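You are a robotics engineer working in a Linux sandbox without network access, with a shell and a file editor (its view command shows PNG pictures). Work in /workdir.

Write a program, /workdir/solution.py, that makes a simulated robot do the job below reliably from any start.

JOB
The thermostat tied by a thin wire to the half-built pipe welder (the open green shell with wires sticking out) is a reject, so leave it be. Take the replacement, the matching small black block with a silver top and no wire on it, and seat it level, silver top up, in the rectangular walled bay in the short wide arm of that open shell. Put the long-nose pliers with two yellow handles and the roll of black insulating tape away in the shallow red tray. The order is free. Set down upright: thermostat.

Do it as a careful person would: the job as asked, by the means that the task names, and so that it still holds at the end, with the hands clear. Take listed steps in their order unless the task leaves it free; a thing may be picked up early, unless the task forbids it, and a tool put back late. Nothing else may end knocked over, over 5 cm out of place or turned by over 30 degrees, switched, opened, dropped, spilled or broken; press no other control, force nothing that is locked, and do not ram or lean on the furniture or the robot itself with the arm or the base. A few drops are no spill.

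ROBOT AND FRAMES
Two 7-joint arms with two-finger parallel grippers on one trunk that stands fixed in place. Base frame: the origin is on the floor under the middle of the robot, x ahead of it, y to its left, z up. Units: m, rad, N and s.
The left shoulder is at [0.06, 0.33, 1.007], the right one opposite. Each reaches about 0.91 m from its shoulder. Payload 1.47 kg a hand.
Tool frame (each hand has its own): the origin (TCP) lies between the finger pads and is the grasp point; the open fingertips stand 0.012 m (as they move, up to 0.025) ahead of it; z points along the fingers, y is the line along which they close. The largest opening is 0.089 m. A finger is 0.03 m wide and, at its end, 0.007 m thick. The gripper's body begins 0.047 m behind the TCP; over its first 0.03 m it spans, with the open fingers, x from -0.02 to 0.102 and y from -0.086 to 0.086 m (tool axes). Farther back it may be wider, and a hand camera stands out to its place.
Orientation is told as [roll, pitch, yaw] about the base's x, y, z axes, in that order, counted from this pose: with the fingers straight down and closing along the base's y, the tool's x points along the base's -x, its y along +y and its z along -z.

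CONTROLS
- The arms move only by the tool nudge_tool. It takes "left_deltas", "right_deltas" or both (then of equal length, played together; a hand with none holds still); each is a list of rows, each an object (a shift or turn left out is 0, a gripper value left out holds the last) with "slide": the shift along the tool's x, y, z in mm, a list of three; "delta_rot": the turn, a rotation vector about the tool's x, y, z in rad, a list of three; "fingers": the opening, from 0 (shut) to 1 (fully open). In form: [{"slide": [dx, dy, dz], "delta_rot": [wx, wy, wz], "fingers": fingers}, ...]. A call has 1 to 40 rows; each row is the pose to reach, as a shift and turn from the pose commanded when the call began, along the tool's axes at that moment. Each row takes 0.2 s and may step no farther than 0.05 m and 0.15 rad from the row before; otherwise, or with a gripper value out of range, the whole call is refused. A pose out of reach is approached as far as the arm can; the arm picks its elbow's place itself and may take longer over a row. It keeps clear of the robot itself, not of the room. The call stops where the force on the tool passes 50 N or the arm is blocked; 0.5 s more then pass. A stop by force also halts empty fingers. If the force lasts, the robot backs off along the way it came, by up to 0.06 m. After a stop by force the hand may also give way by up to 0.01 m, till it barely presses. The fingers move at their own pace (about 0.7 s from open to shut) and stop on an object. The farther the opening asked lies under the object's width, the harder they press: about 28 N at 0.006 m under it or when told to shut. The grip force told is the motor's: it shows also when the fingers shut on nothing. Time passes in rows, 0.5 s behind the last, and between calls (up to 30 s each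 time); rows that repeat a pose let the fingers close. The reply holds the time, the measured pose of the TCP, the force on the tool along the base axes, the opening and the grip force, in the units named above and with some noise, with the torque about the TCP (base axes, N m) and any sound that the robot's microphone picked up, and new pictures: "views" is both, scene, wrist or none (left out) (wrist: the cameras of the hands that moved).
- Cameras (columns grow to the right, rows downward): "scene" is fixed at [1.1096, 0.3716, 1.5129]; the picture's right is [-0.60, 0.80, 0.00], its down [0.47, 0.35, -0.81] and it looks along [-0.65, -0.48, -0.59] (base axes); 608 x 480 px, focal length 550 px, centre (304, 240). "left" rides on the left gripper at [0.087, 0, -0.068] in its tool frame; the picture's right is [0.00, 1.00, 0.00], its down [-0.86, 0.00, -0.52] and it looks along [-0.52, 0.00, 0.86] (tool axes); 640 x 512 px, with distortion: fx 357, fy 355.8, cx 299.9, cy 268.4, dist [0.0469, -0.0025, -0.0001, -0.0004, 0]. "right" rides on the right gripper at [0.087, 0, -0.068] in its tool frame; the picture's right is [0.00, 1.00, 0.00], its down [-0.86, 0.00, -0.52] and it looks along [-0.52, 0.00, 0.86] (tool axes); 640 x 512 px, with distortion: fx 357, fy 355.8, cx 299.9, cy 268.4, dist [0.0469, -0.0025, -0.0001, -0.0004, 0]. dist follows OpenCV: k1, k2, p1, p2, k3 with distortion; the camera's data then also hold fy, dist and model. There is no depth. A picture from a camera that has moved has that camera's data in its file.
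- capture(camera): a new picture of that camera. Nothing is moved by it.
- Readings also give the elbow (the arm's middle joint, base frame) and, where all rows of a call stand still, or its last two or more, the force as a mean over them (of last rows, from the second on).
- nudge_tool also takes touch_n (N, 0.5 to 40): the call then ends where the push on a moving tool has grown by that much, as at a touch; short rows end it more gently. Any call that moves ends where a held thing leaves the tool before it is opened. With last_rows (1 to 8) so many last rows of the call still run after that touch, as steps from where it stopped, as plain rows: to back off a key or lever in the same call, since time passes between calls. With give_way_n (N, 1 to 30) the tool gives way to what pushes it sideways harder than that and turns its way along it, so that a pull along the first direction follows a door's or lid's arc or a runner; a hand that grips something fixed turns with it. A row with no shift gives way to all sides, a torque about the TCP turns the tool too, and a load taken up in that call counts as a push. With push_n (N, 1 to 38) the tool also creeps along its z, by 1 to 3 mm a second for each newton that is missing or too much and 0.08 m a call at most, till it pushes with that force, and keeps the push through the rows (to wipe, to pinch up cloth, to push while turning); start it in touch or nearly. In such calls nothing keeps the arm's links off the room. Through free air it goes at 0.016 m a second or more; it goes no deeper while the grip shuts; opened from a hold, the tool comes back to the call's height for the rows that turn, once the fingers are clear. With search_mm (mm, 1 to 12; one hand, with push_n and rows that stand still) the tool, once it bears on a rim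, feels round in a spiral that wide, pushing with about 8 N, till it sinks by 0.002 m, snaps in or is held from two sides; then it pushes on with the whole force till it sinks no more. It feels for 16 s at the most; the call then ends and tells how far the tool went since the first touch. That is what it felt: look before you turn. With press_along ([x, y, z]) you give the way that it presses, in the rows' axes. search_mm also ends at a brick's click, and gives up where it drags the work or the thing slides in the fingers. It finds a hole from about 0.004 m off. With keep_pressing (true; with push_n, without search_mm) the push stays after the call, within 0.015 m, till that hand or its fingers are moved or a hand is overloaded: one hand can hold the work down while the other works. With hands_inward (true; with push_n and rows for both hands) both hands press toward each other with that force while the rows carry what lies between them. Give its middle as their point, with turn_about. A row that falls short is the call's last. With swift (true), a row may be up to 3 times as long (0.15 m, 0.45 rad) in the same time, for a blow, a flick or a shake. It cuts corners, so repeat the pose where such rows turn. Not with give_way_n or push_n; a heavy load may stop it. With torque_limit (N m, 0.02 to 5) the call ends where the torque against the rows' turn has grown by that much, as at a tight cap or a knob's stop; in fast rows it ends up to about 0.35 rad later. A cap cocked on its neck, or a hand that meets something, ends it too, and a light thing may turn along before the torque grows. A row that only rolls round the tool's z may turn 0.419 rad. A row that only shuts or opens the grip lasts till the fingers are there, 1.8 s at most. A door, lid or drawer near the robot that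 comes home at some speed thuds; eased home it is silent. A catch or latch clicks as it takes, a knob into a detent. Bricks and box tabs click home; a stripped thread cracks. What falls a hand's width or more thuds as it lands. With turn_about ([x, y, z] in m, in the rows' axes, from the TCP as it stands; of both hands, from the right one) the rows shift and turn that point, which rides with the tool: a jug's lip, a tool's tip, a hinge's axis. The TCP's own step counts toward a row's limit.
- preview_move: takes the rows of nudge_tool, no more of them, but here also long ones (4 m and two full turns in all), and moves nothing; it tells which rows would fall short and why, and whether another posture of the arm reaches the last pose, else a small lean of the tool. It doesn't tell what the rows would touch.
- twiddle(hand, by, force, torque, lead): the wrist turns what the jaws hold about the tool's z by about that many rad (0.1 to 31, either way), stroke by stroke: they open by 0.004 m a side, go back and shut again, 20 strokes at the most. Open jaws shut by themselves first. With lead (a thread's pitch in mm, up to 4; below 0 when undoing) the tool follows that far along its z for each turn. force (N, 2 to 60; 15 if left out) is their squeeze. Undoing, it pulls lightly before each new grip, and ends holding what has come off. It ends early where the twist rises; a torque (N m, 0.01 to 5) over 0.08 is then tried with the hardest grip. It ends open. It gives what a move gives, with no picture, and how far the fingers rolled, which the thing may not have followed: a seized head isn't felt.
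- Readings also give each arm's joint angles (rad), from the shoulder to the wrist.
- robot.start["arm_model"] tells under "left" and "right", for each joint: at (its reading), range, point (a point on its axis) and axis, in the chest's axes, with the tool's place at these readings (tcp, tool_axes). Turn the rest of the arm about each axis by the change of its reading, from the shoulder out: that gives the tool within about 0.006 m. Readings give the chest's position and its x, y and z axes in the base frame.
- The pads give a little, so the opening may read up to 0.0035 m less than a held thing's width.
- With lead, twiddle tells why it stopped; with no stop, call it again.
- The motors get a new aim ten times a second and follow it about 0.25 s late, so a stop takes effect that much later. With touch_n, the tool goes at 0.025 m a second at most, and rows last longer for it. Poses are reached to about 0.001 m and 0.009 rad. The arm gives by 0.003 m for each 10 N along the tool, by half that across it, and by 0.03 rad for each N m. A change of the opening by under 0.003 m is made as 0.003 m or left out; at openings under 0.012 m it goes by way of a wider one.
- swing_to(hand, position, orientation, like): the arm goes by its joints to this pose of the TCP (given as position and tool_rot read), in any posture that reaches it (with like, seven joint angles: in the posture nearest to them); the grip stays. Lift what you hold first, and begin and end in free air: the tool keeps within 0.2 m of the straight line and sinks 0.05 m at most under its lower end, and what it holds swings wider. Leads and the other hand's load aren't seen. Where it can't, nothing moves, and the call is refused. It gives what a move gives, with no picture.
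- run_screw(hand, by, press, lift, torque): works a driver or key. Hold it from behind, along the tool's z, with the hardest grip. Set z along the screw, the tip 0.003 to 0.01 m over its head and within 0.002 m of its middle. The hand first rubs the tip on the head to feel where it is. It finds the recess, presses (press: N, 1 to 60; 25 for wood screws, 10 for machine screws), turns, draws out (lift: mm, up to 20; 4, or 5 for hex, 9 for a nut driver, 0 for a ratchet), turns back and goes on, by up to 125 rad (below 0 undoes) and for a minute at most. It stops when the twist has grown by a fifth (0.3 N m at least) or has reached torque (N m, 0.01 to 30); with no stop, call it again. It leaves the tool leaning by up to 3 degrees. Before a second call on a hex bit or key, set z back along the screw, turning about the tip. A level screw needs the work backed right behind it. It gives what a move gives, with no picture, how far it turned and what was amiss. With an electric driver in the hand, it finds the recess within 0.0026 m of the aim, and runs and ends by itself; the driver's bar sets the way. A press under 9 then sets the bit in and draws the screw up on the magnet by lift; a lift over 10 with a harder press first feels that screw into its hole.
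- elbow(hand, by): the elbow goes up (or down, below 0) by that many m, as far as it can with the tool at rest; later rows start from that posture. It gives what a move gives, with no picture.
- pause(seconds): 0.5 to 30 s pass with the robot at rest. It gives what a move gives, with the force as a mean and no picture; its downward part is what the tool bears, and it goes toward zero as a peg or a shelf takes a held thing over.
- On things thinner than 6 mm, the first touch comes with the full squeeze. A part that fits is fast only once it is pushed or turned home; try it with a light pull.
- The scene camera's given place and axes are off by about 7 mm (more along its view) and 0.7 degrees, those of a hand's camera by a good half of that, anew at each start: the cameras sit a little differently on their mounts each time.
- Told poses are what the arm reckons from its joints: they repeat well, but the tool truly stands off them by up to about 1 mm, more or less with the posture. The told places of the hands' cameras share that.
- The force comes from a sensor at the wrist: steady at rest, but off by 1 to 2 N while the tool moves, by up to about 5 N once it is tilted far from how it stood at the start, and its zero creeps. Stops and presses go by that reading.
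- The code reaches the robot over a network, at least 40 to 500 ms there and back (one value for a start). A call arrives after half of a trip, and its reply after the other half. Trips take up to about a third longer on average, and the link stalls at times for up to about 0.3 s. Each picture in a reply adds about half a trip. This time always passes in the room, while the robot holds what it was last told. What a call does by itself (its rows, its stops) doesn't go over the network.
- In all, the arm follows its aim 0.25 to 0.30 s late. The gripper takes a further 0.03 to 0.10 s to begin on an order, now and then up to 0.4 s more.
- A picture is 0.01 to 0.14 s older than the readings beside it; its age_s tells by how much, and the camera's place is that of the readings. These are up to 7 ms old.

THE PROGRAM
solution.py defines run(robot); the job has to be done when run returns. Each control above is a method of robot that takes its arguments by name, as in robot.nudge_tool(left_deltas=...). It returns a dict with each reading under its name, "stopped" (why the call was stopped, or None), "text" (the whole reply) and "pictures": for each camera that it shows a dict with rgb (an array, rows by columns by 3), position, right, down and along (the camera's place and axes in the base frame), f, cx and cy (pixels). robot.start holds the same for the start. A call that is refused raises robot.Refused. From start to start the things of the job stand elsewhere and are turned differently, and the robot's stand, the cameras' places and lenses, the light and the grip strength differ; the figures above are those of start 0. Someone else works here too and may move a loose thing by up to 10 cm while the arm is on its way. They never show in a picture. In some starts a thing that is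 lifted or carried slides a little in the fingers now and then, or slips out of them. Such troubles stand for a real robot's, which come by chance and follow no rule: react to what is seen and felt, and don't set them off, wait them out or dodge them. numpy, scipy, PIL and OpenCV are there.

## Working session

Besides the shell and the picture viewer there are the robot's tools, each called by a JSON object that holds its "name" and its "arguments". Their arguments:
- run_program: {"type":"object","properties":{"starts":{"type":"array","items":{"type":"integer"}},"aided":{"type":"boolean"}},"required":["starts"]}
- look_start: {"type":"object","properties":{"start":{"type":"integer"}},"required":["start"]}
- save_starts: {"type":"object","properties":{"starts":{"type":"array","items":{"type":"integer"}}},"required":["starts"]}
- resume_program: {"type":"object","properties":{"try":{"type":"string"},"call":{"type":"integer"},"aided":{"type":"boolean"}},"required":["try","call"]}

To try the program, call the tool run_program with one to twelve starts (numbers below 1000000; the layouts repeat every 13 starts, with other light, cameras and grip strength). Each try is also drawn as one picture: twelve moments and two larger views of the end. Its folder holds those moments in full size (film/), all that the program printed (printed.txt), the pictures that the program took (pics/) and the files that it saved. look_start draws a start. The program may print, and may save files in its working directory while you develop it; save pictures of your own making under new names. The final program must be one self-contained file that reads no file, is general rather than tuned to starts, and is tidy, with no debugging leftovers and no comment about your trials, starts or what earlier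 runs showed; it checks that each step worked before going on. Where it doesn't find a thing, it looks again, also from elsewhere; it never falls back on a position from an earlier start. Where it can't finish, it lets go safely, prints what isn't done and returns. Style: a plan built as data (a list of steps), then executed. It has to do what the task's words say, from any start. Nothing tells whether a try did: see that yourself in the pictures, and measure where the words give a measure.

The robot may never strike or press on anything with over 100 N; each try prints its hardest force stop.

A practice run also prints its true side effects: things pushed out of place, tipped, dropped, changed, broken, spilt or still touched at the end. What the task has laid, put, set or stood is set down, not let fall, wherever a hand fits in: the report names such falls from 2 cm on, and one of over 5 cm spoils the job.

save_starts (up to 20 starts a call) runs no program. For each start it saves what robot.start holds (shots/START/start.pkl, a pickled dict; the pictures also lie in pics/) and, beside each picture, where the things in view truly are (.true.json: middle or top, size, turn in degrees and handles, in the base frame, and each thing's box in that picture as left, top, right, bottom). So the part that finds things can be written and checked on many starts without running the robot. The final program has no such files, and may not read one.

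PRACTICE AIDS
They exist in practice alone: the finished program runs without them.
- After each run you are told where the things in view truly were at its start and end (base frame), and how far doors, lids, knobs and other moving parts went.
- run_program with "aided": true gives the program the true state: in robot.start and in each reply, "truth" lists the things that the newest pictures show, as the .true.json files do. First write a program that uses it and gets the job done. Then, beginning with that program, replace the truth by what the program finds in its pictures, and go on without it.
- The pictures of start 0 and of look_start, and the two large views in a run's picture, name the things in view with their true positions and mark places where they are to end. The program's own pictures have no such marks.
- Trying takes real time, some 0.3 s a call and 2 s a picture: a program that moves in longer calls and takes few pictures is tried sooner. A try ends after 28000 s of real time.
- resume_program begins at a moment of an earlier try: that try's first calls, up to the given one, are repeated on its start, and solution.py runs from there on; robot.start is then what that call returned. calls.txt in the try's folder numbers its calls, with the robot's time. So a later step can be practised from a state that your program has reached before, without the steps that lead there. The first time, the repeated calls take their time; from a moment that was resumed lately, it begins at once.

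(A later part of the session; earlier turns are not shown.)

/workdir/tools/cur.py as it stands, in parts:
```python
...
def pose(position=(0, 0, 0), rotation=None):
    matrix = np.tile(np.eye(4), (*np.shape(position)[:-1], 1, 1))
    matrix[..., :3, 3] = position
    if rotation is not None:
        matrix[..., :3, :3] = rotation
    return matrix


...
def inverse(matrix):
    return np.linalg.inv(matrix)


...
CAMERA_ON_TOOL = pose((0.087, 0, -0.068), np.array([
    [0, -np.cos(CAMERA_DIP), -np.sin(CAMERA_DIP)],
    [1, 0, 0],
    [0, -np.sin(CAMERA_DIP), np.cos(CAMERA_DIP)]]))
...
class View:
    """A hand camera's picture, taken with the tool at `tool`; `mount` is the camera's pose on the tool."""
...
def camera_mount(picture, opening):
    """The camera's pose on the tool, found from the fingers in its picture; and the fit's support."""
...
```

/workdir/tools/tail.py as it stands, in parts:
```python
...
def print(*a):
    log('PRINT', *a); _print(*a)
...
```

```bash
cd /workdir && grep -v '^  #' runs/059_start527/log.txt | grep -E 'PLAN|LOCATED pair|Trace|Error' | cut -c1-250 | head -30
```

```text
LOCATED pair of pliers [ 702.6 -142.2  800.     0.  -170.9] TRUE [0.729, -0.147, 0.805] yaw 9.0 tilt 0 [0.702, -0.143, 0.8]
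PLAN pair of pliers right Bench cost 16.5 pads [0.  0.  4.5] open 25 lean 17>17 tilt 0>0 start [ 702.6 -142.2  800.     0.  -170.9] place [667.4 -93.1 800.1   0.  -35.9] gaps pick 15.4 place 83.4 body 26.0 4.9s
LOCATED pair of pliers [ 702.6 -142.5  800.     0.  -171. ] TRUE [0.729, -0.147, 0.805] yaw 9.0 tilt 0 [0.702, -0.143, 0.8]
PLAN pair of pliers right Bench cost 16.6 pads [0.  0.  4.4] open 25 lean 17>17 tilt 0>0 start [ 702.6 -142.5  800.     0.  -171. ] place [667.4 -93.4 800.1   0.  -36. ] gaps pick 20.0 place 81.9 body 26.0 3.2s
LOCATED pair of pliers [ 702.5 -142.3  799.9    0.1 -170.7] TRUE [0.729, -0.147, 0.805] yaw 9.0 tilt 0 [0.702, -0.143, 0.8]
PLAN pair of pliers right Bench cost 18.3 pads [0.  0.  4.4] open 25 lean 9>9 tilt 0>0 start [ 702.5 -142.3  799.9    0.1 -170.7] place [667.1 -93.4 800.1   0.  -35.7] gaps pick 14.0 place 85.2 body 26.0 4.5s
LOCATED pair of pliers [ 702.5 -142.3  800.     0.  -170.9] TRUE [0.729, -0.147, 0.805] yaw 9.0 tilt 0 [0.702, -0.143, 0.8]
PLAN pair of pliers right Bench cost 19.2 pads [0.  0.  4.5] open 25 lean 9>9 tilt 0>0 start [ 702.5 -142.3  800.     0.  -170.9] place [667.3 -93.2 800.1   0.  -35.9] gaps pick 19.9 place 78.8 body 26.0 3.1s
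LOCATED pair of pliers [ 702.7 -142.8  800.     0.  -170.9] TRUE [0.729, -0.147, 0.805] yaw 9.0 tilt 0 [0.702, -0.143, 0.8]
PLAN pair of pliers right Bench cost 19.5 pads [0.  0.  4.5] open 25 lean 26>26 tilt 0>0 start [ 702.7 -142.8  800.     0.  -170.9] place [667.5 -93.7 800.1   0.  -35.9] gaps pick 18.3 place 83.9 body 27.0 4.6s
LOCATED pair of pliers [ 702.6 -142.4  800.     0.  -171. ] TRUE [0.729, -0.147, 0.805] yaw 9.0 tilt 0 [0.702, -0.143, 0.8]
PLAN pair of pliers right Bench cost 20.4 pads [0.  0.  4.5] open 25 lean 17>17 tilt 0>0 start [ 702.6 -142.4  800.     0.  -171. ] place [667.5 -93.3 800.1   0.  -36. ] gaps pick 17.0 place 82.8 body 27.0 4.6s
LOCATED pair of pliers [ 702.8 -142.7  800.     0.  -171. ] TRUE [0.729, -0.147, 0.805] yaw 9.0 tilt 0 [0.702, -0.143, 0.8]
PLAN pair of pliers right Bench cost 25.2 pads [0.  0.  4.5] open 25 lean 9>9 tilt 0>0 start [ 702.8 -142.7  800.     0.  -171. ] place [686.8 -99.7 800.1   0.  -36. ] gaps pick 16.5 place 69.0 body 22.0 4.2s
LOCATED pair of pliers [ 702.7 -142.4  800.     0.  -171. ] TRUE [0.729, -0.147, 0.805] yaw 9.0 tilt 0 [0.702, -0.143, 0.8]
PLAN pair of pliers right Bench cost 22.0 pads [0.  0.  4.5] open 25 lean 26>26 tilt 0>0 start [ 702.7 -142.4  800.     0.  -171. ] place [667.5 -93.3 800.1   0.  -36. ] gaps pick 18.8 place 83.9 body 28.0 5.0s
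LOCATED pair of pliers [ 702.5 -142.6  800.     0.  -170.8] TRUE [0.729, -0.147, 0.805] yaw 9.0 tilt 0 [0.702, -0.143, 0.8]
LOCATED pair of pliers [ 702.4 -142.4  800.     0.1 -170.9] TRUE [0.729, -0.147, 0.805] yaw 9.0 tilt 0 [0.702, -0.143, 0.8]
PLAN pair of pliers right Bench cost 23.7 pads [0.  0.  4.4] open 25 lean 26>26 tilt 0>0 start [ 702.4 -142.4  800.     0.1 -170.9] place [667.1 -93.4 800.1   0.  -35.9] gaps pick 16.3 place 75.9 body 28.0 5.1s
LOCATED pair of pliers [ 702.6 -142.9  799.9    0.1 -170.8] TRUE [0.729, -0.147, 0.805] yaw 9.0 tilt 0 [0.702, -0.143, 0.8]
PLAN pair of pliers right Bench cost 23.5 pads [0.  0.  4.4] open 25 lean 9>9 tilt 0>0 start [ 702.6 -142.9  799.9    0.1 -170.8] place [667.3 -93.9 800.1   0.  -35.8] gaps pick 21.0 place 79.9 body 27.0 5.2s
LOCATED pair of pliers [ 702.7 -142.8  800.     0.  -170.9] TRUE [0.729, -0.147, 0.805] yaw 9.0 tilt 0 [0.702, -0.143, 0.8]
PLAN pair of pliers right Bench cost 25.2 pads [0.  0.  4.4] open 25 lean 26>26 tilt 0>0 start [ 702.7 -142.8  800.     0.  -170.9] place [667.5 -93.8 800.1   0.  -35.9] gaps pick 17.6 place 83.3 body 27.0 4.8s
LOCATED pair of pliers [ 702.8 -142.6  800.     0.  -170.8] TRUE [0.729, -0.147, 0.805] yaw 9.0 tilt 0 [0.702, -0.143, 0.8]
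PLAN pair of pliers right Bench cost 25.5 pads [0.  0.  4.5] open 25 lean 9>9 tilt 0>0 start [ 702.8 -142.6  800.     0.  -170.8] place [666.  -84.8 800.1   0.  -35.8] gaps pick 14.0 place 79.1 body 35.0 5.2s
LOCATED pair of pliers [ 702.6 -142.6  800.     0.  -170.9] TRUE [0.729, -0.147, 0.805] yaw 9.0 tilt 0 [0.702, -0.143, 0.8]
PLAN pair of pliers right Bench cost 27.5 pads [0.  0.  4.4] open 25 lean 26>26 tilt 0>0 start [ 702.6 -142.6  800.     0.  -170.9] place [667.3 -93.6 800.1   0.  -35.9] gaps pick 14.8 place 76.0 body 26.0 5.4s
LOCATED pair of pliers [ 702.4 -142.7  800.     0.  -170.8] TRUE [0.729, -0.147, 0.805] yaw 9.0 tilt 0 [0.702, -0.143, 0.8]
PLAN pair of pliers right Bench cost 27.1 pads [0.  0.  4.4] open 25 lean 9>9 tilt 0>0 start [ 702.4 -142.7  800.     0.  -170.8] place [665.8 -84.8 800.1   0.  -35.8] gaps pick 20.0 place 73.4 body 35.0 5.3s
LOCATED pair of pliers [ 703.1 -143.4  803.3    4.1 -170.5] TRUE [0.729, -0.147, 0.805] yaw 9.0 tilt 0 [0.702, -0.143, 0.8]
```

```bash
cd /workdir && grep -n -m3 -A9 '^PLAN pair' runs/059_start527/log.txt | cut -c1-230; ls runs/059_start527/pics | grep png | head -30 | tr '\n' ' '
```

```text
41:PLAN pair of pliers right Bench cost 16.5 pads [0.  0.  4.5] open 25 lean 17>17 tilt 0>0 start [ 702.6 -142.2  800.     0.  -170.9] place [667.4 -93.1 800.1   0.  -35.9] gaps pick 15.4 place 83.4 body 26.0 4.9s
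42-  #11 242.4 nudge r n=5 [0.7461, -0.1194, 0.882] w 0.0248 0.0 F [-0.6, -0.6, -0.2] q [0.6, 0.8, -0.4, 1.3, 0.3, 0.8, -0.0] el 1.1829  PIC 
43-    refit pair of pliers support 0.89 moved [ 1.2  0.5 -0.2 -1.6 -3.1 -5.6] TRUE [0.729, -0.147, 0.805] yaw 9.0 tilt 0 [0.702, -0.143, 0.8]
44-  #12 244.0 nudge r n=2 [0.7521, -0.1189, 0.8584] w 0.0248 0.1 F [-0.8, -0.3, -0.1] q [0.6, 0.8, -0.4, 1.3, 0.3, 0.8, -0.0] el 1.17   
45-  #13 246.4 nudge r n=7 [0.7521, -0.1184, 0.8339] w 0.0248 0.0 F [-0.5, -0.5, 0.5] q [0.6, 0.9, -0.4, 1.3, 0.4, 0.7, -0.0] el 1.1617 touch  stopped in row 7 (right hand): the force on the tool changed by as much as was asked; t
46-PRINT put the long-nose pliers in the red tray: the fingers met something beside the pair of pliers; looking again
47-  #14 248.0 nudge r n=4 [0.752, -0.119, 0.8849] w 0.0248 0.0 F [-0.2, -0.2, -0.3] q [0.6, 0.8, -0.4, 1.3, 0.3, 0.8, -0.0] el 1.1788   
48-  #15 250.1 nudge r n=6 [0.709, -0.2345, 0.9952] w 0.036 0.0 F [-0.5, -0.1, -0.2] q [0.5, 0.5, -0.5, 1.5, 0.2, 1.0, -0.1] el 1.2499  PIC 
49-    spot tray r=0.03 0.3s 0.96*0.97 [ 767.9 -225.1  800.1    0.6   88.6]
50-    spot pair of pliers r=0.025 0.2s 0.98*0.89 [ 702.8 -143.2  800.     0.1 -170.2]
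--
60:PLAN pair of pliers right Bench cost 16.6 pads [0.  0.  4.4] open 25 lean 17>17 tilt 0>0 start [ 702.6 -142.5  800.     0.  -171. ] place [667.4 -93.4 800.1   0.  -36. ] gaps pick 20.0 place 81.9 body 26.0 3.2s
61-  #18 262.9 nudge r n=6 [0.7631, -0.1149, 0.8822] w 0.0248 0.1 F [-0.5, -0.1, -0.5] q [0.6, 0.8, -0.4, 1.2, 0.3, 0.9, 0.0] el 1.166  PIC 
62-    refit pair of pliers support 0.88 moved [ 0.9  0.1 -0.2 -1.3 -2.9 -3.2] TRUE [0.729, -0.147, 0.805] yaw 9.0 tilt 0 [0.702, -0.143, 0.8]
63-  #19 264.4 nudge r n=2 [0.7693, -0.1143, 0.8585] w 0.0248 0.0 F [-0.5, -0.3, -0.3] q [0.5, 0.9, -0.4, 1.2, 0.3, 0.8, 0.0] el 1.152   
64-  #20 266.7 nudge r n=7 [0.7704, -0.1136, 0.8333] w 0.0248 0.1 F [-0.9, -0.3, 0.5] q [0.5, 0.9, -0.4, 1.2, 0.3, 0.8, -0.0] el 1.142 touch  stopped in row 7 (right hand): the force on the tool changed by as much as was asked; th
65-PRINT put the long-nose pliers in the red tray: the fingers met something beside the pair of pliers; looking again
66-  #21 268.3 nudge r n=4 [0.7695, -0.1144, 0.8844] w 0.0248 0.0 F [-0.5, -0.3, -0.6] q [0.5, 0.9, -0.4, 1.1, 0.3, 0.9, 0.0] el 1.1601   
67-  #22 270.4 nudge r n=6 [0.7083, -0.2347, 0.996] w 0.036 0.1 F [-0.3, -0.7, -0.5] q [0.5, 0.4, -0.4, 1.5, 0.2, 1.0, -0.1] el 1.251  PIC 
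68-    spot tray r=0.03 0.3s 0.96*0.97 [ 767.9 -225.   800.1    0.6   88.6]
69-    spot pair of pliers r=0.025 0.2s 0.98*0.90 [ 702.9 -143.   800.     0.1 -170.2]
--
79:PLAN pair of pliers right Bench cost 18.3 pads [0.  0.  4.4] open 25 lean 9>9 tilt 0>0 start [ 702.5 -142.3  799.9    0.1 -170.7] place [667.1 -93.4 800.1   0.  -35.7] gaps pick 14.0 place 85.2 body 26.0 4.5s
80-  #25 284.7 nudge r n=6 [0.7452, -0.1184, 0.8816] w 0.0248 0.0 F [-0.2, -0.1, 0.0] q [0.5, 0.9, -0.4, 1.0, 0.3, 1.1, 0.0] el 1.1529  PIC 
81-    refit pair of pliers support 0.90 moved [  1.2   0.2  -0.2  -2.   -3.1 -11.8] TRUE [0.729, -0.147, 0.805] yaw 9.0 tilt 0 [0.702, -0.143, 0.8]
82-  #26 286.1 nudge r n=2 [0.7482, -0.1198, 0.8568] w 0.0248 0.0 F [-0.3, -0.2, 0.4] q [0.5, 0.9, -0.3, 1.0, 0.3, 1.1, 0.0] el 1.142   
83-  #27 288.4 nudge r n=7 [0.7488, -0.1194, 0.8326] w 0.0248 0.0 F [-0.2, -0.5, 1.2] q [0.5, 1.0, -0.3, 1.1, 0.3, 1.0, 0.0] el 1.1341 touch  stopped in row 7 (right hand): the force on the tool changed by as much as was asked; th
84-PRINT put the long-nose pliers in the red tray: the fingers met something beside the pair of pliers; looking again
85-  #28 290.1 nudge r n=4 [0.7482, -0.1192, 0.8835] w 0.0248 0.1 F [-0.3, -0.2, 0.0] q [0.5, 0.9, -0.3, 1.0, 0.3, 1.1, 0.0] el 1.1479   
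86-  #29 292.1 nudge r n=6 [0.7085, -0.235, 0.9957] w 0.036 0.0 F [-0.5, -0.3, -0.5] q [0.5, 0.4, -0.4, 1.5, 0.2, 1.0, -0.1] el 1.2509  PIC 
87-    spot tray r=0.03 0.3s 0.96*0.97 [ 767.6 -225.2  800.     0.7   88.6]
88-    spot pair of pliers r=0.025 0.2s 0.98*0.89 [ 702.6 -143.   800.     0.1 -170.3]
085_right.png 086_right.png 089_left.png 091_left.png 092_left.png 095_right.png 096_right.png 097_right.png 099_right.png 100_right.png 105_right.png 106_right.png 107_right.png 108_right.png 113_right.png 114_right.png 115_right.png 116_right.png 121_right.png 122_right.png 123_right.png 124_right.png 129_right.png 130_right.png 131_right.png 132_right.png 137_right.png 138_right.png 139_right.png 140_right.png 
```

```bash
cd /workdir && ls tools; cat tools/planall.py | head -60; sed -n 1,40p runs/059_start527/log.txt | cut -c1-200
```

```text
a1.py
a2.py
a3.py
a4.py
a5.py
a6.py
a7.py
bay.py
bays.py
brief.py
calib.py
cam.py
cur.py
d2.py
d3.py
d4.py
d5.py
dev.py
drops.py
e2.py
ends.py
exp1.py
exp10.py
exp11.py
exp12.py
exp13.py
exp2.py
exp3.py
exp4.py
exp5.py
exp6.py
exp7.py
exp8.py
exp9.py
far.py
final_v7.py
final_v8.py
final_v9.py
fing.py
grips.py
h1.py
h2.py
h3.py
k1.py
lay.pkl
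lay.py
lg.sh
meas0.py
mont.py
motion.py
mv.py
p1.py
p2.py
p3.py
p4.py
p5.py
p6.py
planall.py
rec.sh
sh.py
slips.py
sub.py
summ.py
t1.py
t2.py
t3.py
t4.py
t5.py
t6.py
t7.py
t8.py
tail.py
tr.py
tr1.py
trays.py
v1.py
v2.py
v3.py
v4.py
v5.py
v6.py
w1.py
w2.py
wire.py
x.py
y.py
from cur import *
import cur,sys,time
from multiprocessing import Pool
L={0:((.569,-.096,-162),(.740,-.250,-75),(.558,-.48)),1:((.642,-.078,-178),(.8,-.188,-1),(.721,-.316)),2:((.621,-.081,179),(.724,-.217,-22),(.569,-.4)),
3:((.642,-.078,-178),(.768,-.172,-91),(.629,-.291)),4:((.692,-.028,-178),(.818,-.122,-91),(.676,-.203)),5:((.592,-.078,-178),(.718,-.172,-91),(.563,-.238)),
6:((.592,-.078,-178),(.763,-.188,2),(.541,-.158)),7:((.731,-.138,-4),(.768,-.224,-92),(.602,-.255)),8:((.642,-.128,-178),(.779,-.251,-79),(.62,-.349)),
9:((.642,-.078,-178),(.778,-.219,-14),(.599,-.28)),10:((.746,-.066,174),(.849,-.18,104),(.63,-.216)),11:((.738,-.078,-176),(.819,-.167,-90),(.912,-.503)),12:((.684,-.035,-176),(.835,-.197,20),(.651,-.21))}
class R: start={'right_tool_rot':[0,0,0],'right_position':[.4,-.3,1.1],'right_gripper_width':.08,'right_gripper_force':0,'right_joint angles':[0]*7}
def one(n):
    p,t,ta=L[n]; hand=Hand(R,'right'); out=f'L{n}'
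    for check in (False,True):
        known={TRAY:flat_pose(t[0],t[1],.801,np.radians(t[2])),TAPE:flat_pose(*ta,.8,0),PLIERS:flat_pose(p[0],p[1],.8,np.radians(p[2]+180))@pose((.026,0,0))}
        out+='\n   '+('new' if check else 'old')
        for kind in (TAPE,PLIERS):
            room=Surroundings(known,kind,TRAY,[],[]); t0=time.process_time()
            if not check: room.tray=pose()
            plan=best_transfer(hand,room,kind,alike(kind,known[kind]),GRASPS[kind],Tray(),known)
            if plan is None: out+=f' | {kind.name} NONE'; continue
            room.tray=known[TRAY]; tool=plan.place@plan.grasp.tool; pts=gripper_points(plan.grasp.width+RELEASE)
            out+=f' | {kind.name[-6:]} cost {plan.cost:.1f} gap {1e3*room.gaps(room.solids,tool,pts):.1f} through {room.through_wall(tool[None],pts)[0]} {time.process_time()-t0:.0f}s'
            known[kind]=plan.place
    ok=0
    for a in np.arange(8)*np.pi/4:
        for sw in (-.4,.4):
            sh=shifted(known[TRAY],.05*bearing(a))@flat_pose(0,0,0,sw)@inverse(known[TRAY])
            k={q:sh@w for q,w in known.items()}
            try: best_slide(hand,Surroundings(k,TRAY,TRAY,[],[]),k[TRAY],known[TRAY]); ok+=1
            except Trouble: pass
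    return out+f' slide {ok}/16'
with Pool(4) as p: print('\n'.join(p.map(one,range(13))))
  #1 196.5 nudge r n=9 [0.5632, -0.2932, 1.2003] w 0.036 0.0 F [-1.2, -0.6, -1.0] q [0.6, -0.3, -0.4, 1.9, -0.2, 1.0, 0.1] el 1.3002  PIC 
    mount 0.87 [-4.2  4.4  0.6 -1.1 -1.4  1. ]
    spot shell r=0.36 2.9s
    spot tray r=0.36 0.4s 1.00*0.97 [ 769.9 -223.2  801.     6.2   89.2]
    spot pair of pliers r=0.36 0.7s 0.98*0.97 [ 704.  -141.1  800.     0.1 -170.9] 0.81*0.97 [ 703.8 -141.2  800.     0.1 -170.8]
    spot tape r=0.36 0.2s 0.99*1.00 [ 729.6 -239.4  805.6    4.9    0.3]
    spot thermostat r=0.36 1.7s
  #2 206.1 nudge r n=7 [0.3998, -0.4502, 1.079] w 0.036 0.0 F [-0.3, -0.1, -0.3] q [0.4, -0.5, -0.6, 2.1, -0.3, 1.5, -0.1] el 1.2851   
  #3 209.1 nudge l n=10 [0.5551, 0.1461, 1.1395] w 0.036 0.0 F [0.1, 0.5, -0.4] q [0.1, -0.2, 0.3, 1.9, 0.1, 0.9, -0.1] el 1.304  PIC 
    mount 0.81 [-1.2  0.9  0.4 -0.7 -2.6 -3.6]
    spot shell r=0.36 3.0s 0.99*0.83 [581.7 177.5 800.    0.   17.1]
    spot thermostat r=0.36 1.6s 0.98*0.85 [579.6 177.7 802.1   0.  102. ] 0.90*0.84 [689.1 217.9 800.1   0.    0.2]
  #4 216.9 nudge l n=7 [0.5232, 0.1953, 0.9253] w 0.036 0.1 F [-0.3, 0.6, 0.0] q [0.0, -0.1, 0.2, 2.3, 0.0, 0.6, -0.0] el 1.303  PIC 
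    spot shell r=0.03 2.2s 0.90*0.85 [582.3 178.  800.5   0.   16.8] 0.76*0.85 [582.3 178.  800.5   0.   16.8]
    spot thermostat r=0.025 0.2s 0.97*0.91 [581.  178.  803.2   0.  102.1]
LOCATED shell [582.3 178.  800.5   0.   16.8] TRUE [0.582, 0.179, 0.802] yaw -73.0 tilt None None
  #5 220.5 nudge l n=2 [0.5227, 0.195, 0.9059] w 0.036 0.2 F [-0.1, 0.1, -0.3] q [0.0, -0.0, 0.2, 2.4, 0.0, 0.5, -0.0] el 1.3018  PIC 
    spot thermostat r=0.03 0.2s 0.97*0.93 [580.9 178.  803.3   0.  102.5]
LOCATED thermostat [580.9 178.  803.3   0.  102.5] TRUE [0.581, 0.18, 0.817] yaw 103.0 tilt 0 [0.802, 0.833]
  #6 223.6 nudge l n=9 [0.3991, 0.4507, 1.0799] w 0.036 0.1 F [0.0, 0.4, -0.1] q [-0.2, -0.4, -0.1, 2.1, -0.0, 1.4, -0.3] el 1.297   
  #7 227.4 nudge r n=11 [0.7114, -0.2316, 0.9944] w 0.036 0.0 F [-0.3, -0.5, -0.5] q [0.5, 0.5, -0.5, 1.5, 0.3, 1.0, -0.2] el 1.2472  PIC 
    spot tray r=0.03 0.3s 0.96*0.97 [ 768.  -225.1  800.3    0.6   88.5]
    spot pair of pliers r=0.025 0.2s 0.96*0.89 [ 703.  -143.   800.     0.1 -170.2]
    spot tape r=0.025 0.1s 0.98*1.00 [ 729.7 -241.2  802.8    0.2   -0. ]
LOCATED tray [ 768.  -225.1  800.3    0.6   88.5] TRUE [0.767, -0.226, 0.815] yaw -91.0 tilt 0 [0.8, 0.83]
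  #8 230.3 nudge r n=3 [0.67, -0.2492, 0.945] w 0.036 0.1 F [-0.7, -0.5, -0.5] q [0.6, 0.4, -0.5, 1.8, 0.2, 0.8, -0.2] el 1.2661  PIC 
    spot tape r=0.03 0.1s 0.98*0.99 [ 729.2 -241.2  803.9    0.6   -0. ]
    spot tray r=0.025 0.7s
    spot pair of pliers r=0.025 0.2s
LOCATED tape [ 729.2 -241.2  803.9    0.6   -0. ] TRUE [0.729, -0.241, 0.813] yaw 153.0 tilt 0 [0.804, 0.823]
  #9 232.8 nudge r n=3 [0.7093, -0.2335, 0.9953] w 0.036 0.0 F [-0.6, -0.5, -0.4] q [0.5, 0.5, -0.5, 1.5, 0.3, 1.0, -0.2] el 1.2488  PIC 
    spot tray r=0.03 0.3s 0.96*0.97 [ 767.9 -224.9  800.6    0.6   88.7]
    spot pair of pliers r=0.025 0.2s 0.98*0.90 [ 702.8 -142.6  800.     0.1 -170.3]
    spot tape r=0.025 0.1s 0.97*1.00 [ 729.6 -241.1  803.1    0.1   -0. ]
LOCATED tray [ 767.9 -224.9  800.6    0.6   88.7] TRUE [0.767, -0.226, 0.815] yaw -91.0 tilt 0 [0.8, 0.83]
  #10 235.1 nudge r n=4 [0.6848, -0.1512, 0.9656] w 0.036 0.0 F [-0.4, -0.5, -0.4] q [0.6, 0.4, -0.4, 1.6, 0.2, 0.9, -0.1] el 1.251  PIC 
    spot pair of pliers r=0.03 0.2s 0.97*0.91 [ 702.6 -142.2  800.     0.  -170.9]
    spot tray r=0.025 0.3s 0.94*0.94 [ 768.  -225.7  799.5    0.6   88.7]
    spot tape r=0.025 0.1s 0.98*1.00 [ 729.8 -242.4  801.6    0.6   -0. ]
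LOCATED pair of pliers [ 702.6 -142.2  800.     0.  -170.9] TRUE [0.729, -0.147, 0.805] yaw 9.0 tilt 0 [0.702, -0.143, 0.8]
```

```bash
cd /workdir && cat tools/cur.py; cat runs/059_start527/pics/085_right.json; cat > tools/q1.py <<'E'
from cur import *
import json,time
from PIL import Image
def load(path,bench=None,opening=0.036):
    j=json.load(open(path+'.json')); j=j.get('camera',j)
    pic=dict(j); pic['rgb']=np.array(Image.open(path+'.png').convert('RGB'))
    cam=pose(j['position'],np.array([j['right'],j['down'],j['along']]).T)
    tool=cam@inverse(CAMERA_ON_TOOL)
    mount,s=camera_mount(pic,opening)
    return View(pic,tool,mount,opening,bench)
if __name__=='__main__':
    d='runs/059_start527/pics/'
    v=load(d+'086_right'); print(v.tool[:3,3])
E
PYTHONPATH=tools python tools/q1.py
```

```text
"""Seat the spare thermostat in the pipe welder's bay; put pliers and tape in the red tray.

Things are found by matching their shapes in the hand cameras' pictures. Grasps and places
are chosen by checking the gripper's shape and the arm's reach against what was seen.
Lengths are in m and angles in rad; a pose is a 4 x 4 matrix in the base frame.
"""
from dataclasses import dataclass, replace
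from itertools import product

import cv2
import numpy as np
from scipy.spatial.transform import Rotation

MM = 0.001
BENCH = 0.800                               # height of the bench top
UP = np.array([0.0, 0.0, 1.0])


class Trouble(Exception):
    """A step did not work; the text says why."""


# ---------------------------------------------------------------- poses

def turn(vector):
    return Rotation.from_rotvec(vector).as_matrix()


def pose(position=(0, 0, 0), rotation=None):
    matrix = np.tile(np.eye(4), (*np.shape(position)[:-1], 1, 1))
    matrix[..., :3, 3] = position
    if rotation is not None:
        matrix[..., :3, :3] = rotation
    return matrix


def flat_pose(x, y, z, yaw):
    return pose((x, y, z), turn(yaw * UP))


def shifted(matrix, shift):
    return pose(matrix[:3, 3] + shift, matrix[:3, :3])


def moved(matrix, points):
    return np.asarray(points) @ matrix[:3, :3].T + matrix[:3, 3]


def placed(poses, points):
    """The points as they lie at each of the poses."""
    return points @ np.swapaxes(poses[..., :3, :3], -1, -2) + poses[..., None, :3, 3]


def inverse(matrix):
    return np.linalg.inv(matrix)


def nudged(matrix, change):
    """A pose shifted and turned about its own origin, along its own axes."""
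    return matrix @ pose(change[..., :3], turn(change[..., 3:]))


def difference(start, end):
    """The shift and turn that nudge one pose into the other."""
    offset = inverse(start) @ end
    return np.r_[offset[:3, 3], Rotation.from_matrix(offset[:3, :3]).as_rotvec()]


def heading(matrix):
    return np.arctan2(matrix[1, 0], matrix[0, 0])


def tilt(matrix):
    return np.arccos(np.clip(matrix[2, 2], -1, 1))


def on_bench(matrix):
    return flat_pose(*matrix[:2, 3], BENCH, heading(matrix))


def apart(a, b):
    """Distance between two poses as seen from above."""
    return np.linalg.norm(a[:2, 3] - b[:2, 3])


def wrapped(angle, period=2 * np.pi):
    return (angle + period / 2) % period - period / 2


def unit(vectors):
    return vectors / (np.linalg.norm(vectors, axis=-1, keepdims=True) + 1e-12)


def bearing(angle):
    return np.array([np.cos(angle), np.sin(angle), 0.0])


# ---------------------------------------------------------------- pictures

FULL_OPENING = 0.0888
CAMERA_DIP = np.radians(31.2)
CAMERA_ON_TOOL = pose((0.087, 0, -0.068), np.array([
    [0, -np.cos(CAMERA_DIP), -np.sin(CAMERA_DIP)],
    [1, 0, 0],
    [0, -np.sin(CAMERA_DIP), np.cos(CAMERA_DIP)]]))


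def fingertip(opening):
    """How far the fingertips stand ahead of the TCP; they ride on swinging links."""
    return np.sqrt(0.055 ** 2 - (opening / 2 - 0.009) ** 2) - 0.030


def sample(image, pixels):
    """A picture's values at a two-dimensional array of pixels."""
    pixels = np.nan_to_num(pixels).clip(-1e4, 1e4).astype(np.float32)
    return cv2.remap(image, pixels[..., 0], pixels[..., 1], cv2.INTER_LINEAR,
                     borderMode=cv2.BORDER_REPLICATE)


def blur(image, sigma):
    return cv2.GaussianBlur(image, (0, 0), sigma)


def ramp(values, zero, one):
    return np.clip((values - zero) / (one - zero), 0, 1)


class View:
    """A hand camera's picture, taken with the tool at `tool`; `mount` is the camera's pose on the tool."""

    def __init__(self, picture, tool, mount=CAMERA_ON_TOOL, opening=None, bench_rgb=None):
        self.rgb = picture["rgb"].astype(np.float32)
        self.focal = np.array([picture["f"], picture.get("fy", picture["f"])])
        self.centre = np.array([picture["cx"], picture["cy"]])
        self.radial = np.array(picture.get("dist", (0, 0)))[:2]
        self.tool, self.camera = tool, tool @ mount
        self.eye = self.camera[:3, 3]
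        self.clear = np.zeros(self.rgb.shape[:2], np.float32)
        self.clear[3:-3, 3:-3] = 1
        if opening is not None:
            self.hide_fingers(opening)
        self.bench_rgb = self.commonest_colour() if bench_rgb is None else bench_rgb
        self.colours = {}

    def commonest_colour(self):
        """The bench's colour: the median of the dull pixels over the work area."""
        points = np.mgrid[0.6:0.95:0.005, -0.45:0.3:0.005, BENCH:BENCH:1j].reshape(3, -1).T
        colours = sample(self.rgb, self.pixels(points)[None])[0] + 8
        dull = self.shows(points) & (colours.max(axis=1) < 1.7 * colours.min(axis=1))
        return np.median(colours[dull] if dull.any() else colours, axis=0)

    def hide_fingers(self, opening):
        tip, half = fingertip(opening), opening / 2
        for side in (1, -1):
            corners = [(x, side * (half + y), tip + z) for x in (-0.016, 0.016) for y, z in
                       ((0, 0), (0.008, 0), (0.014, -0.008), (0.024, -0.05), (-0.004, -0.06))]
            self.hide(moved(self.tool, corners))

    def hide(self, points):
        """Leave out the part of the picture that lies behind these points."""
        cv2.fillConvexPoly(self.clear, cv2.convexHull(self.pixels(points).astype(np.int32)), 0)

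    def pixels(self, points):
        local = (np.asarray(points) - self.eye) @ self.camera[:3, :3]
        ray = local[..., :2] / np.maximum(local[..., 2:], 1e-3)
        square = np.minimum(np.sum(ray * ray, axis=-1, keepdims=True), 4.0)
        return self.centre + self.focal * ray * (1 + square * (self.radial[0] + square * self.radial[1]))

    def shows(self, points):
        return sample(self.clear, self.pixels(points).reshape(1, -1, 2))[0] > 0.99

    def scale(self, point):
        """Pixels per mm at a point."""
        return self.focal[0] * MM / max((point - self.eye) @ self.camera[:3, 2], 0.03)

    def change(self, earlier):
        """The share of the picture that differs from an earlier one from the same place."""
        difference = blur(self.channel("grey") - earlier.channel("grey"), 1.5)
        return np.mean(np.abs(difference - np.median(difference)) > 8)

    def channel(self, name):
        """A mix of the picture's colours in which one material stands out bright."""
        red, green, blue = cv2.split(self.rgb)
        return {"grey": lambda: (red + green + blue) / 3,
                "steel": lambda: 2 * blue - np.maximum(red, green),
                "green": lambda: green - 0.5 * np.maximum(red, blue),
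                "yellow": lambda: np.minimum(red, green) - blue,
                "red": lambda: 200 * (red - green) / (red + green + 30)}[name]()

    def colour(self, name):
        """How much each pixel looks like a material, from 0 to 1; "not ..." gives the rest."""
        if name.startswith("not "):
            return 1 - self.colour(name[4:])
        if name not in self.colours:
            red, green, blue = cv2.split(np.log((blur(self.rgb, 0.7) + 8) / self.bench_rgb))
            rosy, cool, light = red - green, blue - (red + green) / 2, (red + green + blue) / 3
            self.colours[name] = {
                "red": lambda: ramp(rosy, 0.25, 0.45) * ramp(blue - green, -0.4, -0.2),
                "yellow": lambda: ramp(cool, -0.3, -0.55) * ramp(np.abs(rosy), 0.45, 0.3),
                "green": lambda: ramp(rosy, -0.4, -0.7) * ramp(blue - green, -0.25, -0.45),
                "steel": lambda: ramp(cool, 0.04, 0.11) * ramp(light, -0.6, -0.3) * ramp(np.abs(rosy), 0.4, 0.25),
                "black": lambda: ramp(cool, 0.04, 0.12) * ramp(light, 0.5, 0.25),
                "dark": lambda: ramp(light, -0.6, -1.0),
                "vivid": lambda: ramp(np.abs(rosy), 0.45, 0.75),
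                "card": lambda: ramp(light, -0.25, 0.05) * ramp(np.abs(cool + 0.07), 0.2, 0.12),
                "bench": lambda: ramp(np.abs(cool + 0.1), 0.26, 0.18) * ramp(np.abs(light + 0.1), 0.6, 0.4)
                * ramp(np.abs(rosy), 0.35, 0.2)}[name]()
        return self.colours[name]


# ---------------------------------------------------------------- fitting outlines to a picture

RISE, FALL, STEP, RIDGE = range(4)          # what the picture does across a line, going outward


def line(start, end, outward, kind, spacing=1.5):
    """Samples along a straight edge given in mm: rows of point, tangent, outward, kind."""
    start, end = np.array(start, float), np.array(end, float)
    count = max(2, int(np.linalg.norm(end - start) / spacing) + 1)
    rest = np.r_[unit(end - start), outward, kind]
    return np.c_[np.linspace(start, end, count) * MM, np.tile(rest, (count, 1))]


def circle(x, y, z, radius, kind, count=16):
    angles = np.linspace(0, 2 * np.pi, count, endpoint=False)
    outward = np.c_[np.cos(angles), np.sin(angles), np.zeros(count)]
    return np.c_[(radius * outward + (x, y, z)) * MM, np.cross(UP, outward), outward, np.full(count, kind)]


def project_outline(view, outline, where):
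    """Pixels of an outline's samples, with unit tangents and outward normals."""
    points = outline[:, :3]
    pixels = view.pixels(moved(where, points))
    tangent = unit(view.pixels(moved(where, points + 1e-4 * outline[:, 3:6])) - pixels)
    outward = view.pixels(moved(where, points + 1e-4 * outline[:, 6:9])) - pixels
    normal = tangent[:, ::-1] * (1, -1)
    return pixels, tangent, normal * np.sign(np.sum(normal * outward, axis=1, keepdims=True))


def edge_response(image, pixels, tangent, normal, kinds, reach, ridge):
    """How well each sample's kind of edge shows at each offset along its normal."""
    pad = int(round(2 * max(ridge, 1.0)))
    steps = np.arange(-2 * reach - pad, 2 * reach + pad + 1) / 2
    across = pixels[:, None] + steps[:, None] * normal[:, None]
    profile = sum(sample(image, across + k * tangent[:, None]) for k in (-1.2, 0, 1.2)) / 3
    middle = np.arange(pad, len(steps) - pad)
    rise = profile[:, middle + 2] - profile[:, middle - 2]
    sides = profile[:, middle + pad], profile[:, middle - pad]
    crest = profile[:, middle] - 0.5 * (sides[0] + sides[1]) - 0.15 * np.abs(sides[0] - sides[1])
    response = np.choose(kinds[:, None], [rise, -rise, np.abs(rise), crest])
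    return steps[middle], response


def find_edges(image, pixels, tangent, normal, kinds, reach, ridge):
    """Offset (px) of the best edge near each sample, and its strength."""
    steps, response = edge_response(image, pixels, tangent, normal, kinds, reach, ridge)
    best = np.argmax(response * np.exp(-0.5 * (steps / reach) ** 2), axis=1)
    rows, inner = np.arange(len(best)), best.clip(1, len(steps) - 2)
    before, peak, after = (response[rows, inner + k] for k in (-1, 0, 1))
    fraction = np.clip(0.5 * (before - after) / np.minimum(before - 2 * peak + after, -1e-6), -1, 1)
    return steps[inner] + 0.5 * fraction, np.where(best == inner, peak, 0)


def fit_outline(shots, start, prior, spread, reaches, contrast, ridge=2.0, least=0.7):
    """Move an outline from `start` onto the edges in `shots`: triples of view, image and outline.

    `spread` says how far each of the six coordinates may stray from `prior`. Gives the pose
    and the support: the share of the visible outline that lies on an edge of that contrast.
    No less than the share `least` of the outline counts as visible.
    """
    def misses(x):
        where = nudged(prior, x * spread)
        return np.concatenate([np.sum((view.pixels(moved(where, points)) - targets) * normal, axis=1)
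                               for view, points, targets, normal in matches])

    spread = np.array(spread, float)
    change = difference(prior, start) / spread
    for reach in reaches:
        matches, trust, count = [], [], 0
        for view, image, outline in shots:
            pixels, tangent, normal = project_outline(view, outline, nudged(prior, change * spread))
            offsets, strength = find_edges(image, pixels, tangent, normal, outline[:, 9].astype(int), reach, ridge)
            visible = sample(view.clear, pixels[None])[0] > 0.99
            used = visible & (strength > contrast)
            matches.append((view, outline[used, :3], (pixels + offsets[:, None] * normal)[used], normal[used]))
            trust = np.r_[trust, np.minimum(strength[used] / (3 * contrast), 1)]
            count += max(visible.sum(), least * len(outline))
        for _ in range(5):
            miss = misses(change)
            slope = np.array([(misses(change + 0.01 * axis) - miss) / 0.01 for axis in np.eye(6)])
            weighted = slope * trust / (1 + (miss / max(0.6, reach / 3)) ** 2)
            change = change - np.linalg.solve(weighted @ slope.T + np.eye(6), weighted @ miss + change)
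    return nudged(prior, change * spread), np.sum(ramp(misses(change) ** 2, 4, 0.1)) / count


def ranked(shots, poses, contrast, width):
    """The poses, first those at which the outline shows best; `width` is that of its edges."""
    scores = 0
    for view, image, outline in shots:
        inward, middle, outward = (view.pixels(placed(poses, outline[:, :3] + across * outline[:, 6:9]))
                                   for across in (-width, 0, width))
        inner, outer = sample(image, inward), sample(image, outward)
        crest = sample(image, middle) - np.maximum(outer, inner)
        response = np.choose(outline[:, 9].astype(int), [outer - inner, inner - outer, np.abs(outer - inner), crest])
        scores = scores + np.sum(np.tanh(response / contrast) * sample(view.clear, middle), axis=1)
    return poses[np.argsort(-scores)]


def poses_around(where, spans, step, turns=((0, 0, 0),)):
    """A pose shifted over a grid along its own axes, with each of the turns."""
    ticks = [np.arange(-round(span / step), round(span / step) + 1) * step for span in spans]
    shifts = np.stack(np.meshgrid(*ticks), axis=-1).reshape(-1, 3)
    return nudged(where, np.hstack([np.tile(shifts, (len(turns), 1)), np.repeat(turns, len(shifts), axis=0)]))


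# ---------------------------------------------------------------- the things (sizes in mm)

def box_outline(eye, half_x, half_y, low, top, corner, spacing):
    """The silhouette of a box from `eye`: the lower edge of the sides that face it."""
    edges = []
    for outward, depth, span in (((1, 0), half_x, half_y), ((0, 1), half_y, half_x)):
        for normal in (np.array(outward), -np.array(outward)):
            along = normal[::-1] * (span - corner)
            height = low if normal @ eye[:2] > depth else top
            edges.append(line((*(normal * depth - along), height), (*(normal * depth + along), height),
                              (*normal, 0), FALL, spacing))
    return np.vstack(edges)


def block(from_x, to_x, from_y, to_y):
    return [(from_x, from_y), (to_x, from_y), (to_x, to_y), (from_x, to_y), (from_x, from_y)]


def rectangle(half_x, half_y):
    return block(-half_x, half_x, -half_y, half_y)
< truncated lines 336-1448 >
...> 0.015 for other in tried):
                    tried.append(hint)
                    yield self.inspect(kind, hint, side)

        tried = []
        if kind in self.known:
            last = self.known[kind]
            yield from inspected([last])
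            yield from inspected(self.candidates(self.close_views[-1], kind, last[:2, 3], 0.13)[:1])
            view = self.wide_look(self.nearest(last, side), last[:2, 3], 0.34, 0.3)
            yield from inspected(self.candidates(view, kind, last[:2, 3], 0.2))
            if kind in self.handled:
                middle = moved(last, skin_points(kind)).mean(axis=0)
                yield self.inspect_tumbled(kind, middle, side)
                rolled = fit_tumbled([view], kind, *self.chances(middle, 0.3))[0]
                yield self.inspect_tumbled(kind, moved(rolled, skin_points(kind)).mean(axis=0), side)
        for look in sorted(WIDE_LOOKS, key=lambda look: look[0] != side):
            yield from inspected(self.candidates(self.wide_look(*look), kind, look[1], 0.25))

    def locate(self, kind, side):
        """Find a thing with a close look, and bring its neighbours in that picture up to date."""
        where = next((where for where in self.search(kind, side) if where is not None), None)
        if where is None:
            raise Trouble(f"the {kind.name} is nowhere to be seen")
        self.note(kind, where)
        for other, last in self.known.items():
            if other not in (kind, SHELL) and apart(last, where) < 0.17:
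                for sighting in self.spot(self.close_views[-1], other, last[:2, 3], 0.025, 0.8)[:1]:
                    self.known[other] = sighting.pose


# ---------------------------------------------------------------- moving things

TOUCH = 4.0                                 # N
STEADY = (4, 0.08)                          # how far a thing just seen may seem to have moved: mm, rad
SLIDING = 0.005                             # a thing that slid this far in the lift is taken anew


class Job(Eyes):

    def __init__(self, robot):
        super().__init__(robot)
        self.moves, self.misses = 0, {kind: [] for kind in KINDS}

    def choose(self, kind, goal, hand):
        """The transfer that takes a thing to its goal or, where there is none, a move that makes way for it."""
        where = self.known[kind]
        room = Surroundings(self.known, kind, goal.kind, self.wide_views + self.close_views, self.misses[kind])
        if kind is TRAY:
            return best_slide(hand, room, where, self.first_seen[kind])
        if tilt(where) < SLANTED and len(self.misses[kind]) % 3 < 2:
            plan = best_transfer(hand, room, kind, alike(kind, where), GRASPS[kind], goal, self.known)
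            if plan:
                return plan
        grasps = goal.fitting_grasps(hand, room, kind, self.known)
        if not grasps and kind is PLIERS and TAPE in self.known and goal.holds(TAPE, self.known):
            others = {other: at for other, at in self.known.items() if other is not TAPE}
            if goal.fitting_grasps(hand, Surroundings(others, kind, goal.kind, [], []), kind, others):
                self.locate(TAPE, hand.side)
                return self.choose(TAPE, goal, hand)
        if not grasps:
            raise Trouble(f"there is no room for the {kind.name} in the {goal.kind.name}")
        options, bench = pinches(kind, self.known), Bench(hand, grasps, self.ground)
        plans = [best_transfer(helper, room, kind, where[None], options, bench, self.known)
                 for helper in self.hands.values()]
        plan = (min(filter(None, plans), key=lambda plan: plan.cost, default=None)
                or best_drag(hand, room, kind, bench, self.known))
        if not plan:
            raise Trouble(f"there is no way to move the {kind.name}")
        return plan

    def drag(self, plan):
        hand = self.hand(plan.hand.side)
        self.handled.add(plan.kind)
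        hand.travel(shifted(plan.tool, 0.015 * UP), opening=NEARLY_SHUT)
        if not hand.move(shifted(plan.tool, -0.012 * UP), pace=0.0015, touch=TOUCH / 2):
            raise Trouble(f"the fingers did not meet the {plan.kind.name}")
        hand.drag(plan.shift, TOUCH)
        self.known[plan.kind] = shifted(self.known[plan.kind], plan.shift)

    def slide(self, plan):
        hand = self.hand(plan.hand.side)
        hand.travel(shifted(plan.tool, 0.035 * UP), opening=plan.opening)
        hand.move(plan.tool, pace=0.005, touch=TOUCH)
        tool = hand.aim
        if tool[2, 3] > plan.tool[2, 3] + 0.006:
            self.misses[TRAY].append(plan.tool)
            raise Trouble("the fingers met something at the tray's wall")
        try:
            hand.grip(0.0)
            hand.move(plan.shift @ tool, pace=0.004, touch=3 * TOUCH)
        finally:
            self.known[TRAY] = hand.tool @ inverse(tool) @ self.known[TRAY]
            hand.grip(plan.opening)
        hand.wait_for_rest()

    def pick(self, plan):
        hand, option, name = self.hand(plan.hand.side), plan.grasp, plan.kind.name
        tool = plan.start @ option.tool
        hand.travel(shifted(tool, 0.03 * UP - 0.025 * tool[:3, 2]), opening=option.opening, picture=True)
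        if tilt(plan.start) < SLANTED:
            where, support = fit_thing(hand.view(), plan.kind, plan.start, STEADY, least=0.4)
            if support < 0.5 or apart(where, plan.start) > 0.004:
                raise Trouble(f"the {name} is no longer where it was")
            plan.start, tool = where, where @ option.tool
        way_down = unit(tool[2, 1] * tool[:3, 1] - UP)      # in the plane of the pads
        self.handled.add(plan.kind)
        hand.move(shifted(tool, -0.03 * way_down), pace=0.015)
        met = hand.move(tool, pace=0.005, touch=TOUCH)
        if option.grounded and not met:
            hand.move(shifted(tool, 0.009 * way_down), pace=0.0015, touch=TOUCH)
        if hand.tool[2, 3] > tool[2, 3] + 0.003:
            self.misses[plan.kind].append(tool)
            raise Trouble(f"the fingers met something beside the {name}")
        if option.grounded:
            hand.move(hand.aim @ pose((0, 0, fingertip(option.opening) - fingertip(option.width))))
        hand.grip(0.0)
        if abs(hand.opening - option.squeezed) > option.slack:
            self.misses[plan.kind].append(tool)
            raise Trouble(f"the fingers did not close on the {name}")
        plan.held = inverse(option.tool)
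        plan.held[::2, 3] = (inverse(hand.tool) @ plan.start)[::2, 3]
        self.misses[plan.kind].clear()

    @staticmethod
    def check_grip(plan):
        """See how the thing sits in the fingers now. Gives the picture with the thing left out."""
        view = plan.hand.view(fingers=True)
        where, support = fit_held(view, plan.kind, view.tool @ plan.held, plan.grasp.pads)
        if support < 0.4 or not plan.hand.holding:
            plan.held = inverse(view.tool) @ shifted(view.tool @ plan.held, -0.008 * UP)
            raise Trouble(f"the {plan.kind.name} has slipped in the fingers")
        plan.held = inverse(view.tool) @ where
        view.hide_fingers(plan.hand.opening)
        for polygon, height in plan.kind.solids:
            view.hide(moved(where, np.vstack([flat(polygon), flat(polygon, height)])))
        return view

    def check_place(self, plan, view):
        """See that the receiving thing is still there. Gives the nearest place at which the present grip fits in."""
        kind, hand, room = plan.goal.kind, plan.hand, plan.room
        places = poses_around(plan.place, (plan.goal.leeway, plan.goal.leeway, 0), MM)
        tools = places @ inverse(plan.held)
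        fits = (np.isfinite(hand.strain(tools)) & (room.gaps(room.solids, tools, gripper_points(hand.opening)) > 0)
                & (room.gaps(room.solids, places, BODIES[plan.kind]) > 0))
        if not fits.any():
            raise Trouble(f"the {plan.kind.name} does not fit in as it sits in the fingers")
        where, support = fit_thing(view, kind, self.known[kind], STEADY, least=0.1)
        if support < 0.5 or apart(where, self.known[kind]) > 0.005:
            raise Trouble(f"the {kind.name} is no longer where it was")
        return where @ inverse(self.known[kind]) @ min(places[fits], key=lambda place: apart(place, plan.place))

    def lift(self, plan, target):
        """Lift the thing just over what lies between it and `target`. Gives its poses up here and over there."""
        hand, grip = plan.hand, inverse(plan.held)
        way = hand.between(hand.aim, target @ grip, np.linspace(0, 1, 60), hand.roll) @ plan.held
        here, there = plan.room.lifts(way, np.vstack([BODIES[plan.kind], skin_points(plan.kind)[::3]]))
        hand.move(shifted(hand.aim, here * UP), pace=0.008, picture=True)
        return np.array([shifted(way[0], here * UP), shifted(target, there * UP)])

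    @staticmethod
    def set_down(plan, place, way):
        """Lower the thing along `way` and on to its place, until something touches."""
        hand, grip = plan.hand, inverse(plan.held)
        if not hand.move(*[where @ grip for where in way], pace=0.004, touch=TOUCH + 2):
            hand.move(shifted(place, -plan.goal.feel * UP) @ grip, pace=0.0015, touch=TOUCH)

    @staticmethod
    def arrived(plan, place):
        """Whether the thing is down, or the fingertips are."""
        tool = inverse(place) @ plan.hand.tool
        tips = moved(tool, gripper_points(plan.hand.opening))[:, 2].min()
        return min((tool @ plan.held)[2, 3], tips) < plan.goal.early

    def feel_grip(self, plan, gauge):
        """Touch the thing down at `gauge` and learn from that how low it hangs. Gives whether it got there."""
        self.set_down(plan, gauge, [shifted(gauge, 0.004 * UP)])
        where = plan.hand.tool @ plan.held
        error = where[2, 3] - gauge[2, 3]
        if error < plan.goal.feel:
            plan.held = inverse(plan.hand.tool) @ shifted(where, -error * UP)
        return error < plan.goal.feel

    def to_bench(self, plan, place):
        plan.hand.move(self.lift(plan, place)[1] @ inverse(plan.held), pace=0.012)
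        self.set_down(plan, place, [shifted(place, 0.008 * UP)])

    def to_goal(self, plan):
        for aside in (0, 0.0015, -0.0015):
            way, before = self.lift(plan, plan.goal.way_in(plan.place, self.known)[0]), plan.held
            self.check_grip(plan)
            if not aside and -difference(before, plan.held)[2] > SLIDING:
                raise Trouble(f"the {plan.kind.name} is sliding out of the fingers")
            plan.hand.move(*way @ inverse(plan.held), pace=0.02, picture=True)
            place = self.check_place(plan, self.check_grip(plan)) @ pose((0, aside, 0))
            gauge = plan.goal.gauge(place, self.known)
            if gauge is None or self.feel_grip(plan, gauge):
                self.set_down(plan, place, plan.goal.way_in(place, self.known)[1:])
            if gauge is None and not self.arrived(plan, place):
                self.check_grip(plan)
            if self.arrived(plan, place):
                return
        raise Trouble(f"the {plan.kind.name} does not go down into its place")

    def put_back(self, plan):
        """Take the thing back to where it lay or, if the arm is kept from that, straight down."""
        try:
            self.to_bench(plan, plan.start)
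        except Trouble:
            if plan.hand.holding:
                plan.hand.move(shifted(plan.hand.aim, -0.07 * UP), pace=0.003, touch=TOUCH)

    def let_go(self, plan):
        hand = plan.hand
        if plan.held is not None:
            self.known[plan.kind] = hand.tool @ plan.held
        if hand.holding:
            hand.grip(max(hand.opening, plan.grasp.width, 0.01) + RELEASE)

    def transfer(self, plan):
        """Carry out a transfer; after trouble on the way the thing goes back to where it lay."""
        try:
            self.pick(plan)
            if plan.goal.kind:
                self.to_goal(plan)
            else:
                self.to_bench(plan, plan.place)
        except Trouble:
            if plan.held is not None and plan.hand.holding:
                self.put_back(plan)
            raise
        finally:
            self.let_go(plan)
        if plan.goal.kind is TRAY:          # the fingers keep a tray that rocks on a cord from sliding off
            plan.hand.wait_for_rest()

    def attempt(self, step, tries):
        """Look, and act on what is seen, until the step is seen to be done. Gives whether it is."""
        for left in range(tries, -1, -1):
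            try:
                for kind in dict.fromkeys((step.goal.kind, step.thing)):
                    self.locate(kind, step.side)
                done = step.goal.holds(step.thing, self.known)
                if done or not left:
                    return done
                plan = self.choose(step.thing, step.goal, self.hands[step.side])
            except Trouble as trouble:
                print(f"{step.text}: {trouble}")
                return False
            self.moves += 1
            try:
                {Transfer: self.transfer, Drag: self.drag, Slide: self.slide}[type(plan)](plan)
            except Trouble as trouble:
                print(f"{step.text}: {trouble}; looking again")


# ---------------------------------------------------------------- the plan

@dataclass
class Step:
    text: str
    thing: Kind
    goal: Goal
    side: str


def make_plan(first_seen):
    return [
        Step("seat the spare thermostat in the shell's bay", THERMOSTAT, Bay(), "left"),
        Step("put the insulating tape in the red tray", TAPE, Tray(), "right"),
        Step("put the long-nose pliers in the red tray", PLIERS, Tray(), "right"),
        Step("leave the red tray where it stood", TRAY, Home(first_seen), "right"),
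    ]


TRIES = (8, 6, 4, 0)                        # for each step, in each round through the plan; the last round only looks


def run(robot):
    """Go through the plan until a whole round finds nothing more to move, then clear the hands."""
    job = Job(robot)
    undone = plan = make_plan(job.first_seen)
    try:
        job.survey()
        for tries in TRIES:
            moves = job.moves
            undone = [step for step in plan if not job.attempt(step, tries)]
            if job.moves == moves and not undone:
                break
        for hand in job.hands.values():
            hand.park()
    except Trouble as trouble:
        print("stopped:", trouble)
    for step in plan:
        print("NOT DONE:" if step in undone else "done:", step.text)
{"position": [0.7549, -0.1946, 1.0558], "right": [0.2712, -0.9626, 0.0001], "down": [-0.9292, -0.2618, 0.2608], "along": [-0.251, -0.0709, -0.9653], "f": 357.0, "cx": 299.9, "cy": 268.4, "fy": 355.8, "dist": [0.0469, -0.0025, -0.0001, -0.0004, 0], "model": "radial", "age_s": 0.091}Traceback (most recent call last):
  File "/workdir/tools/q1.py", line 1, in <module>
    from cur import *
  File "/workdir/tools/cur.py", line 10, in <module>
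    import cv2
ModuleNotFoundError: No module named 'cv2'
```

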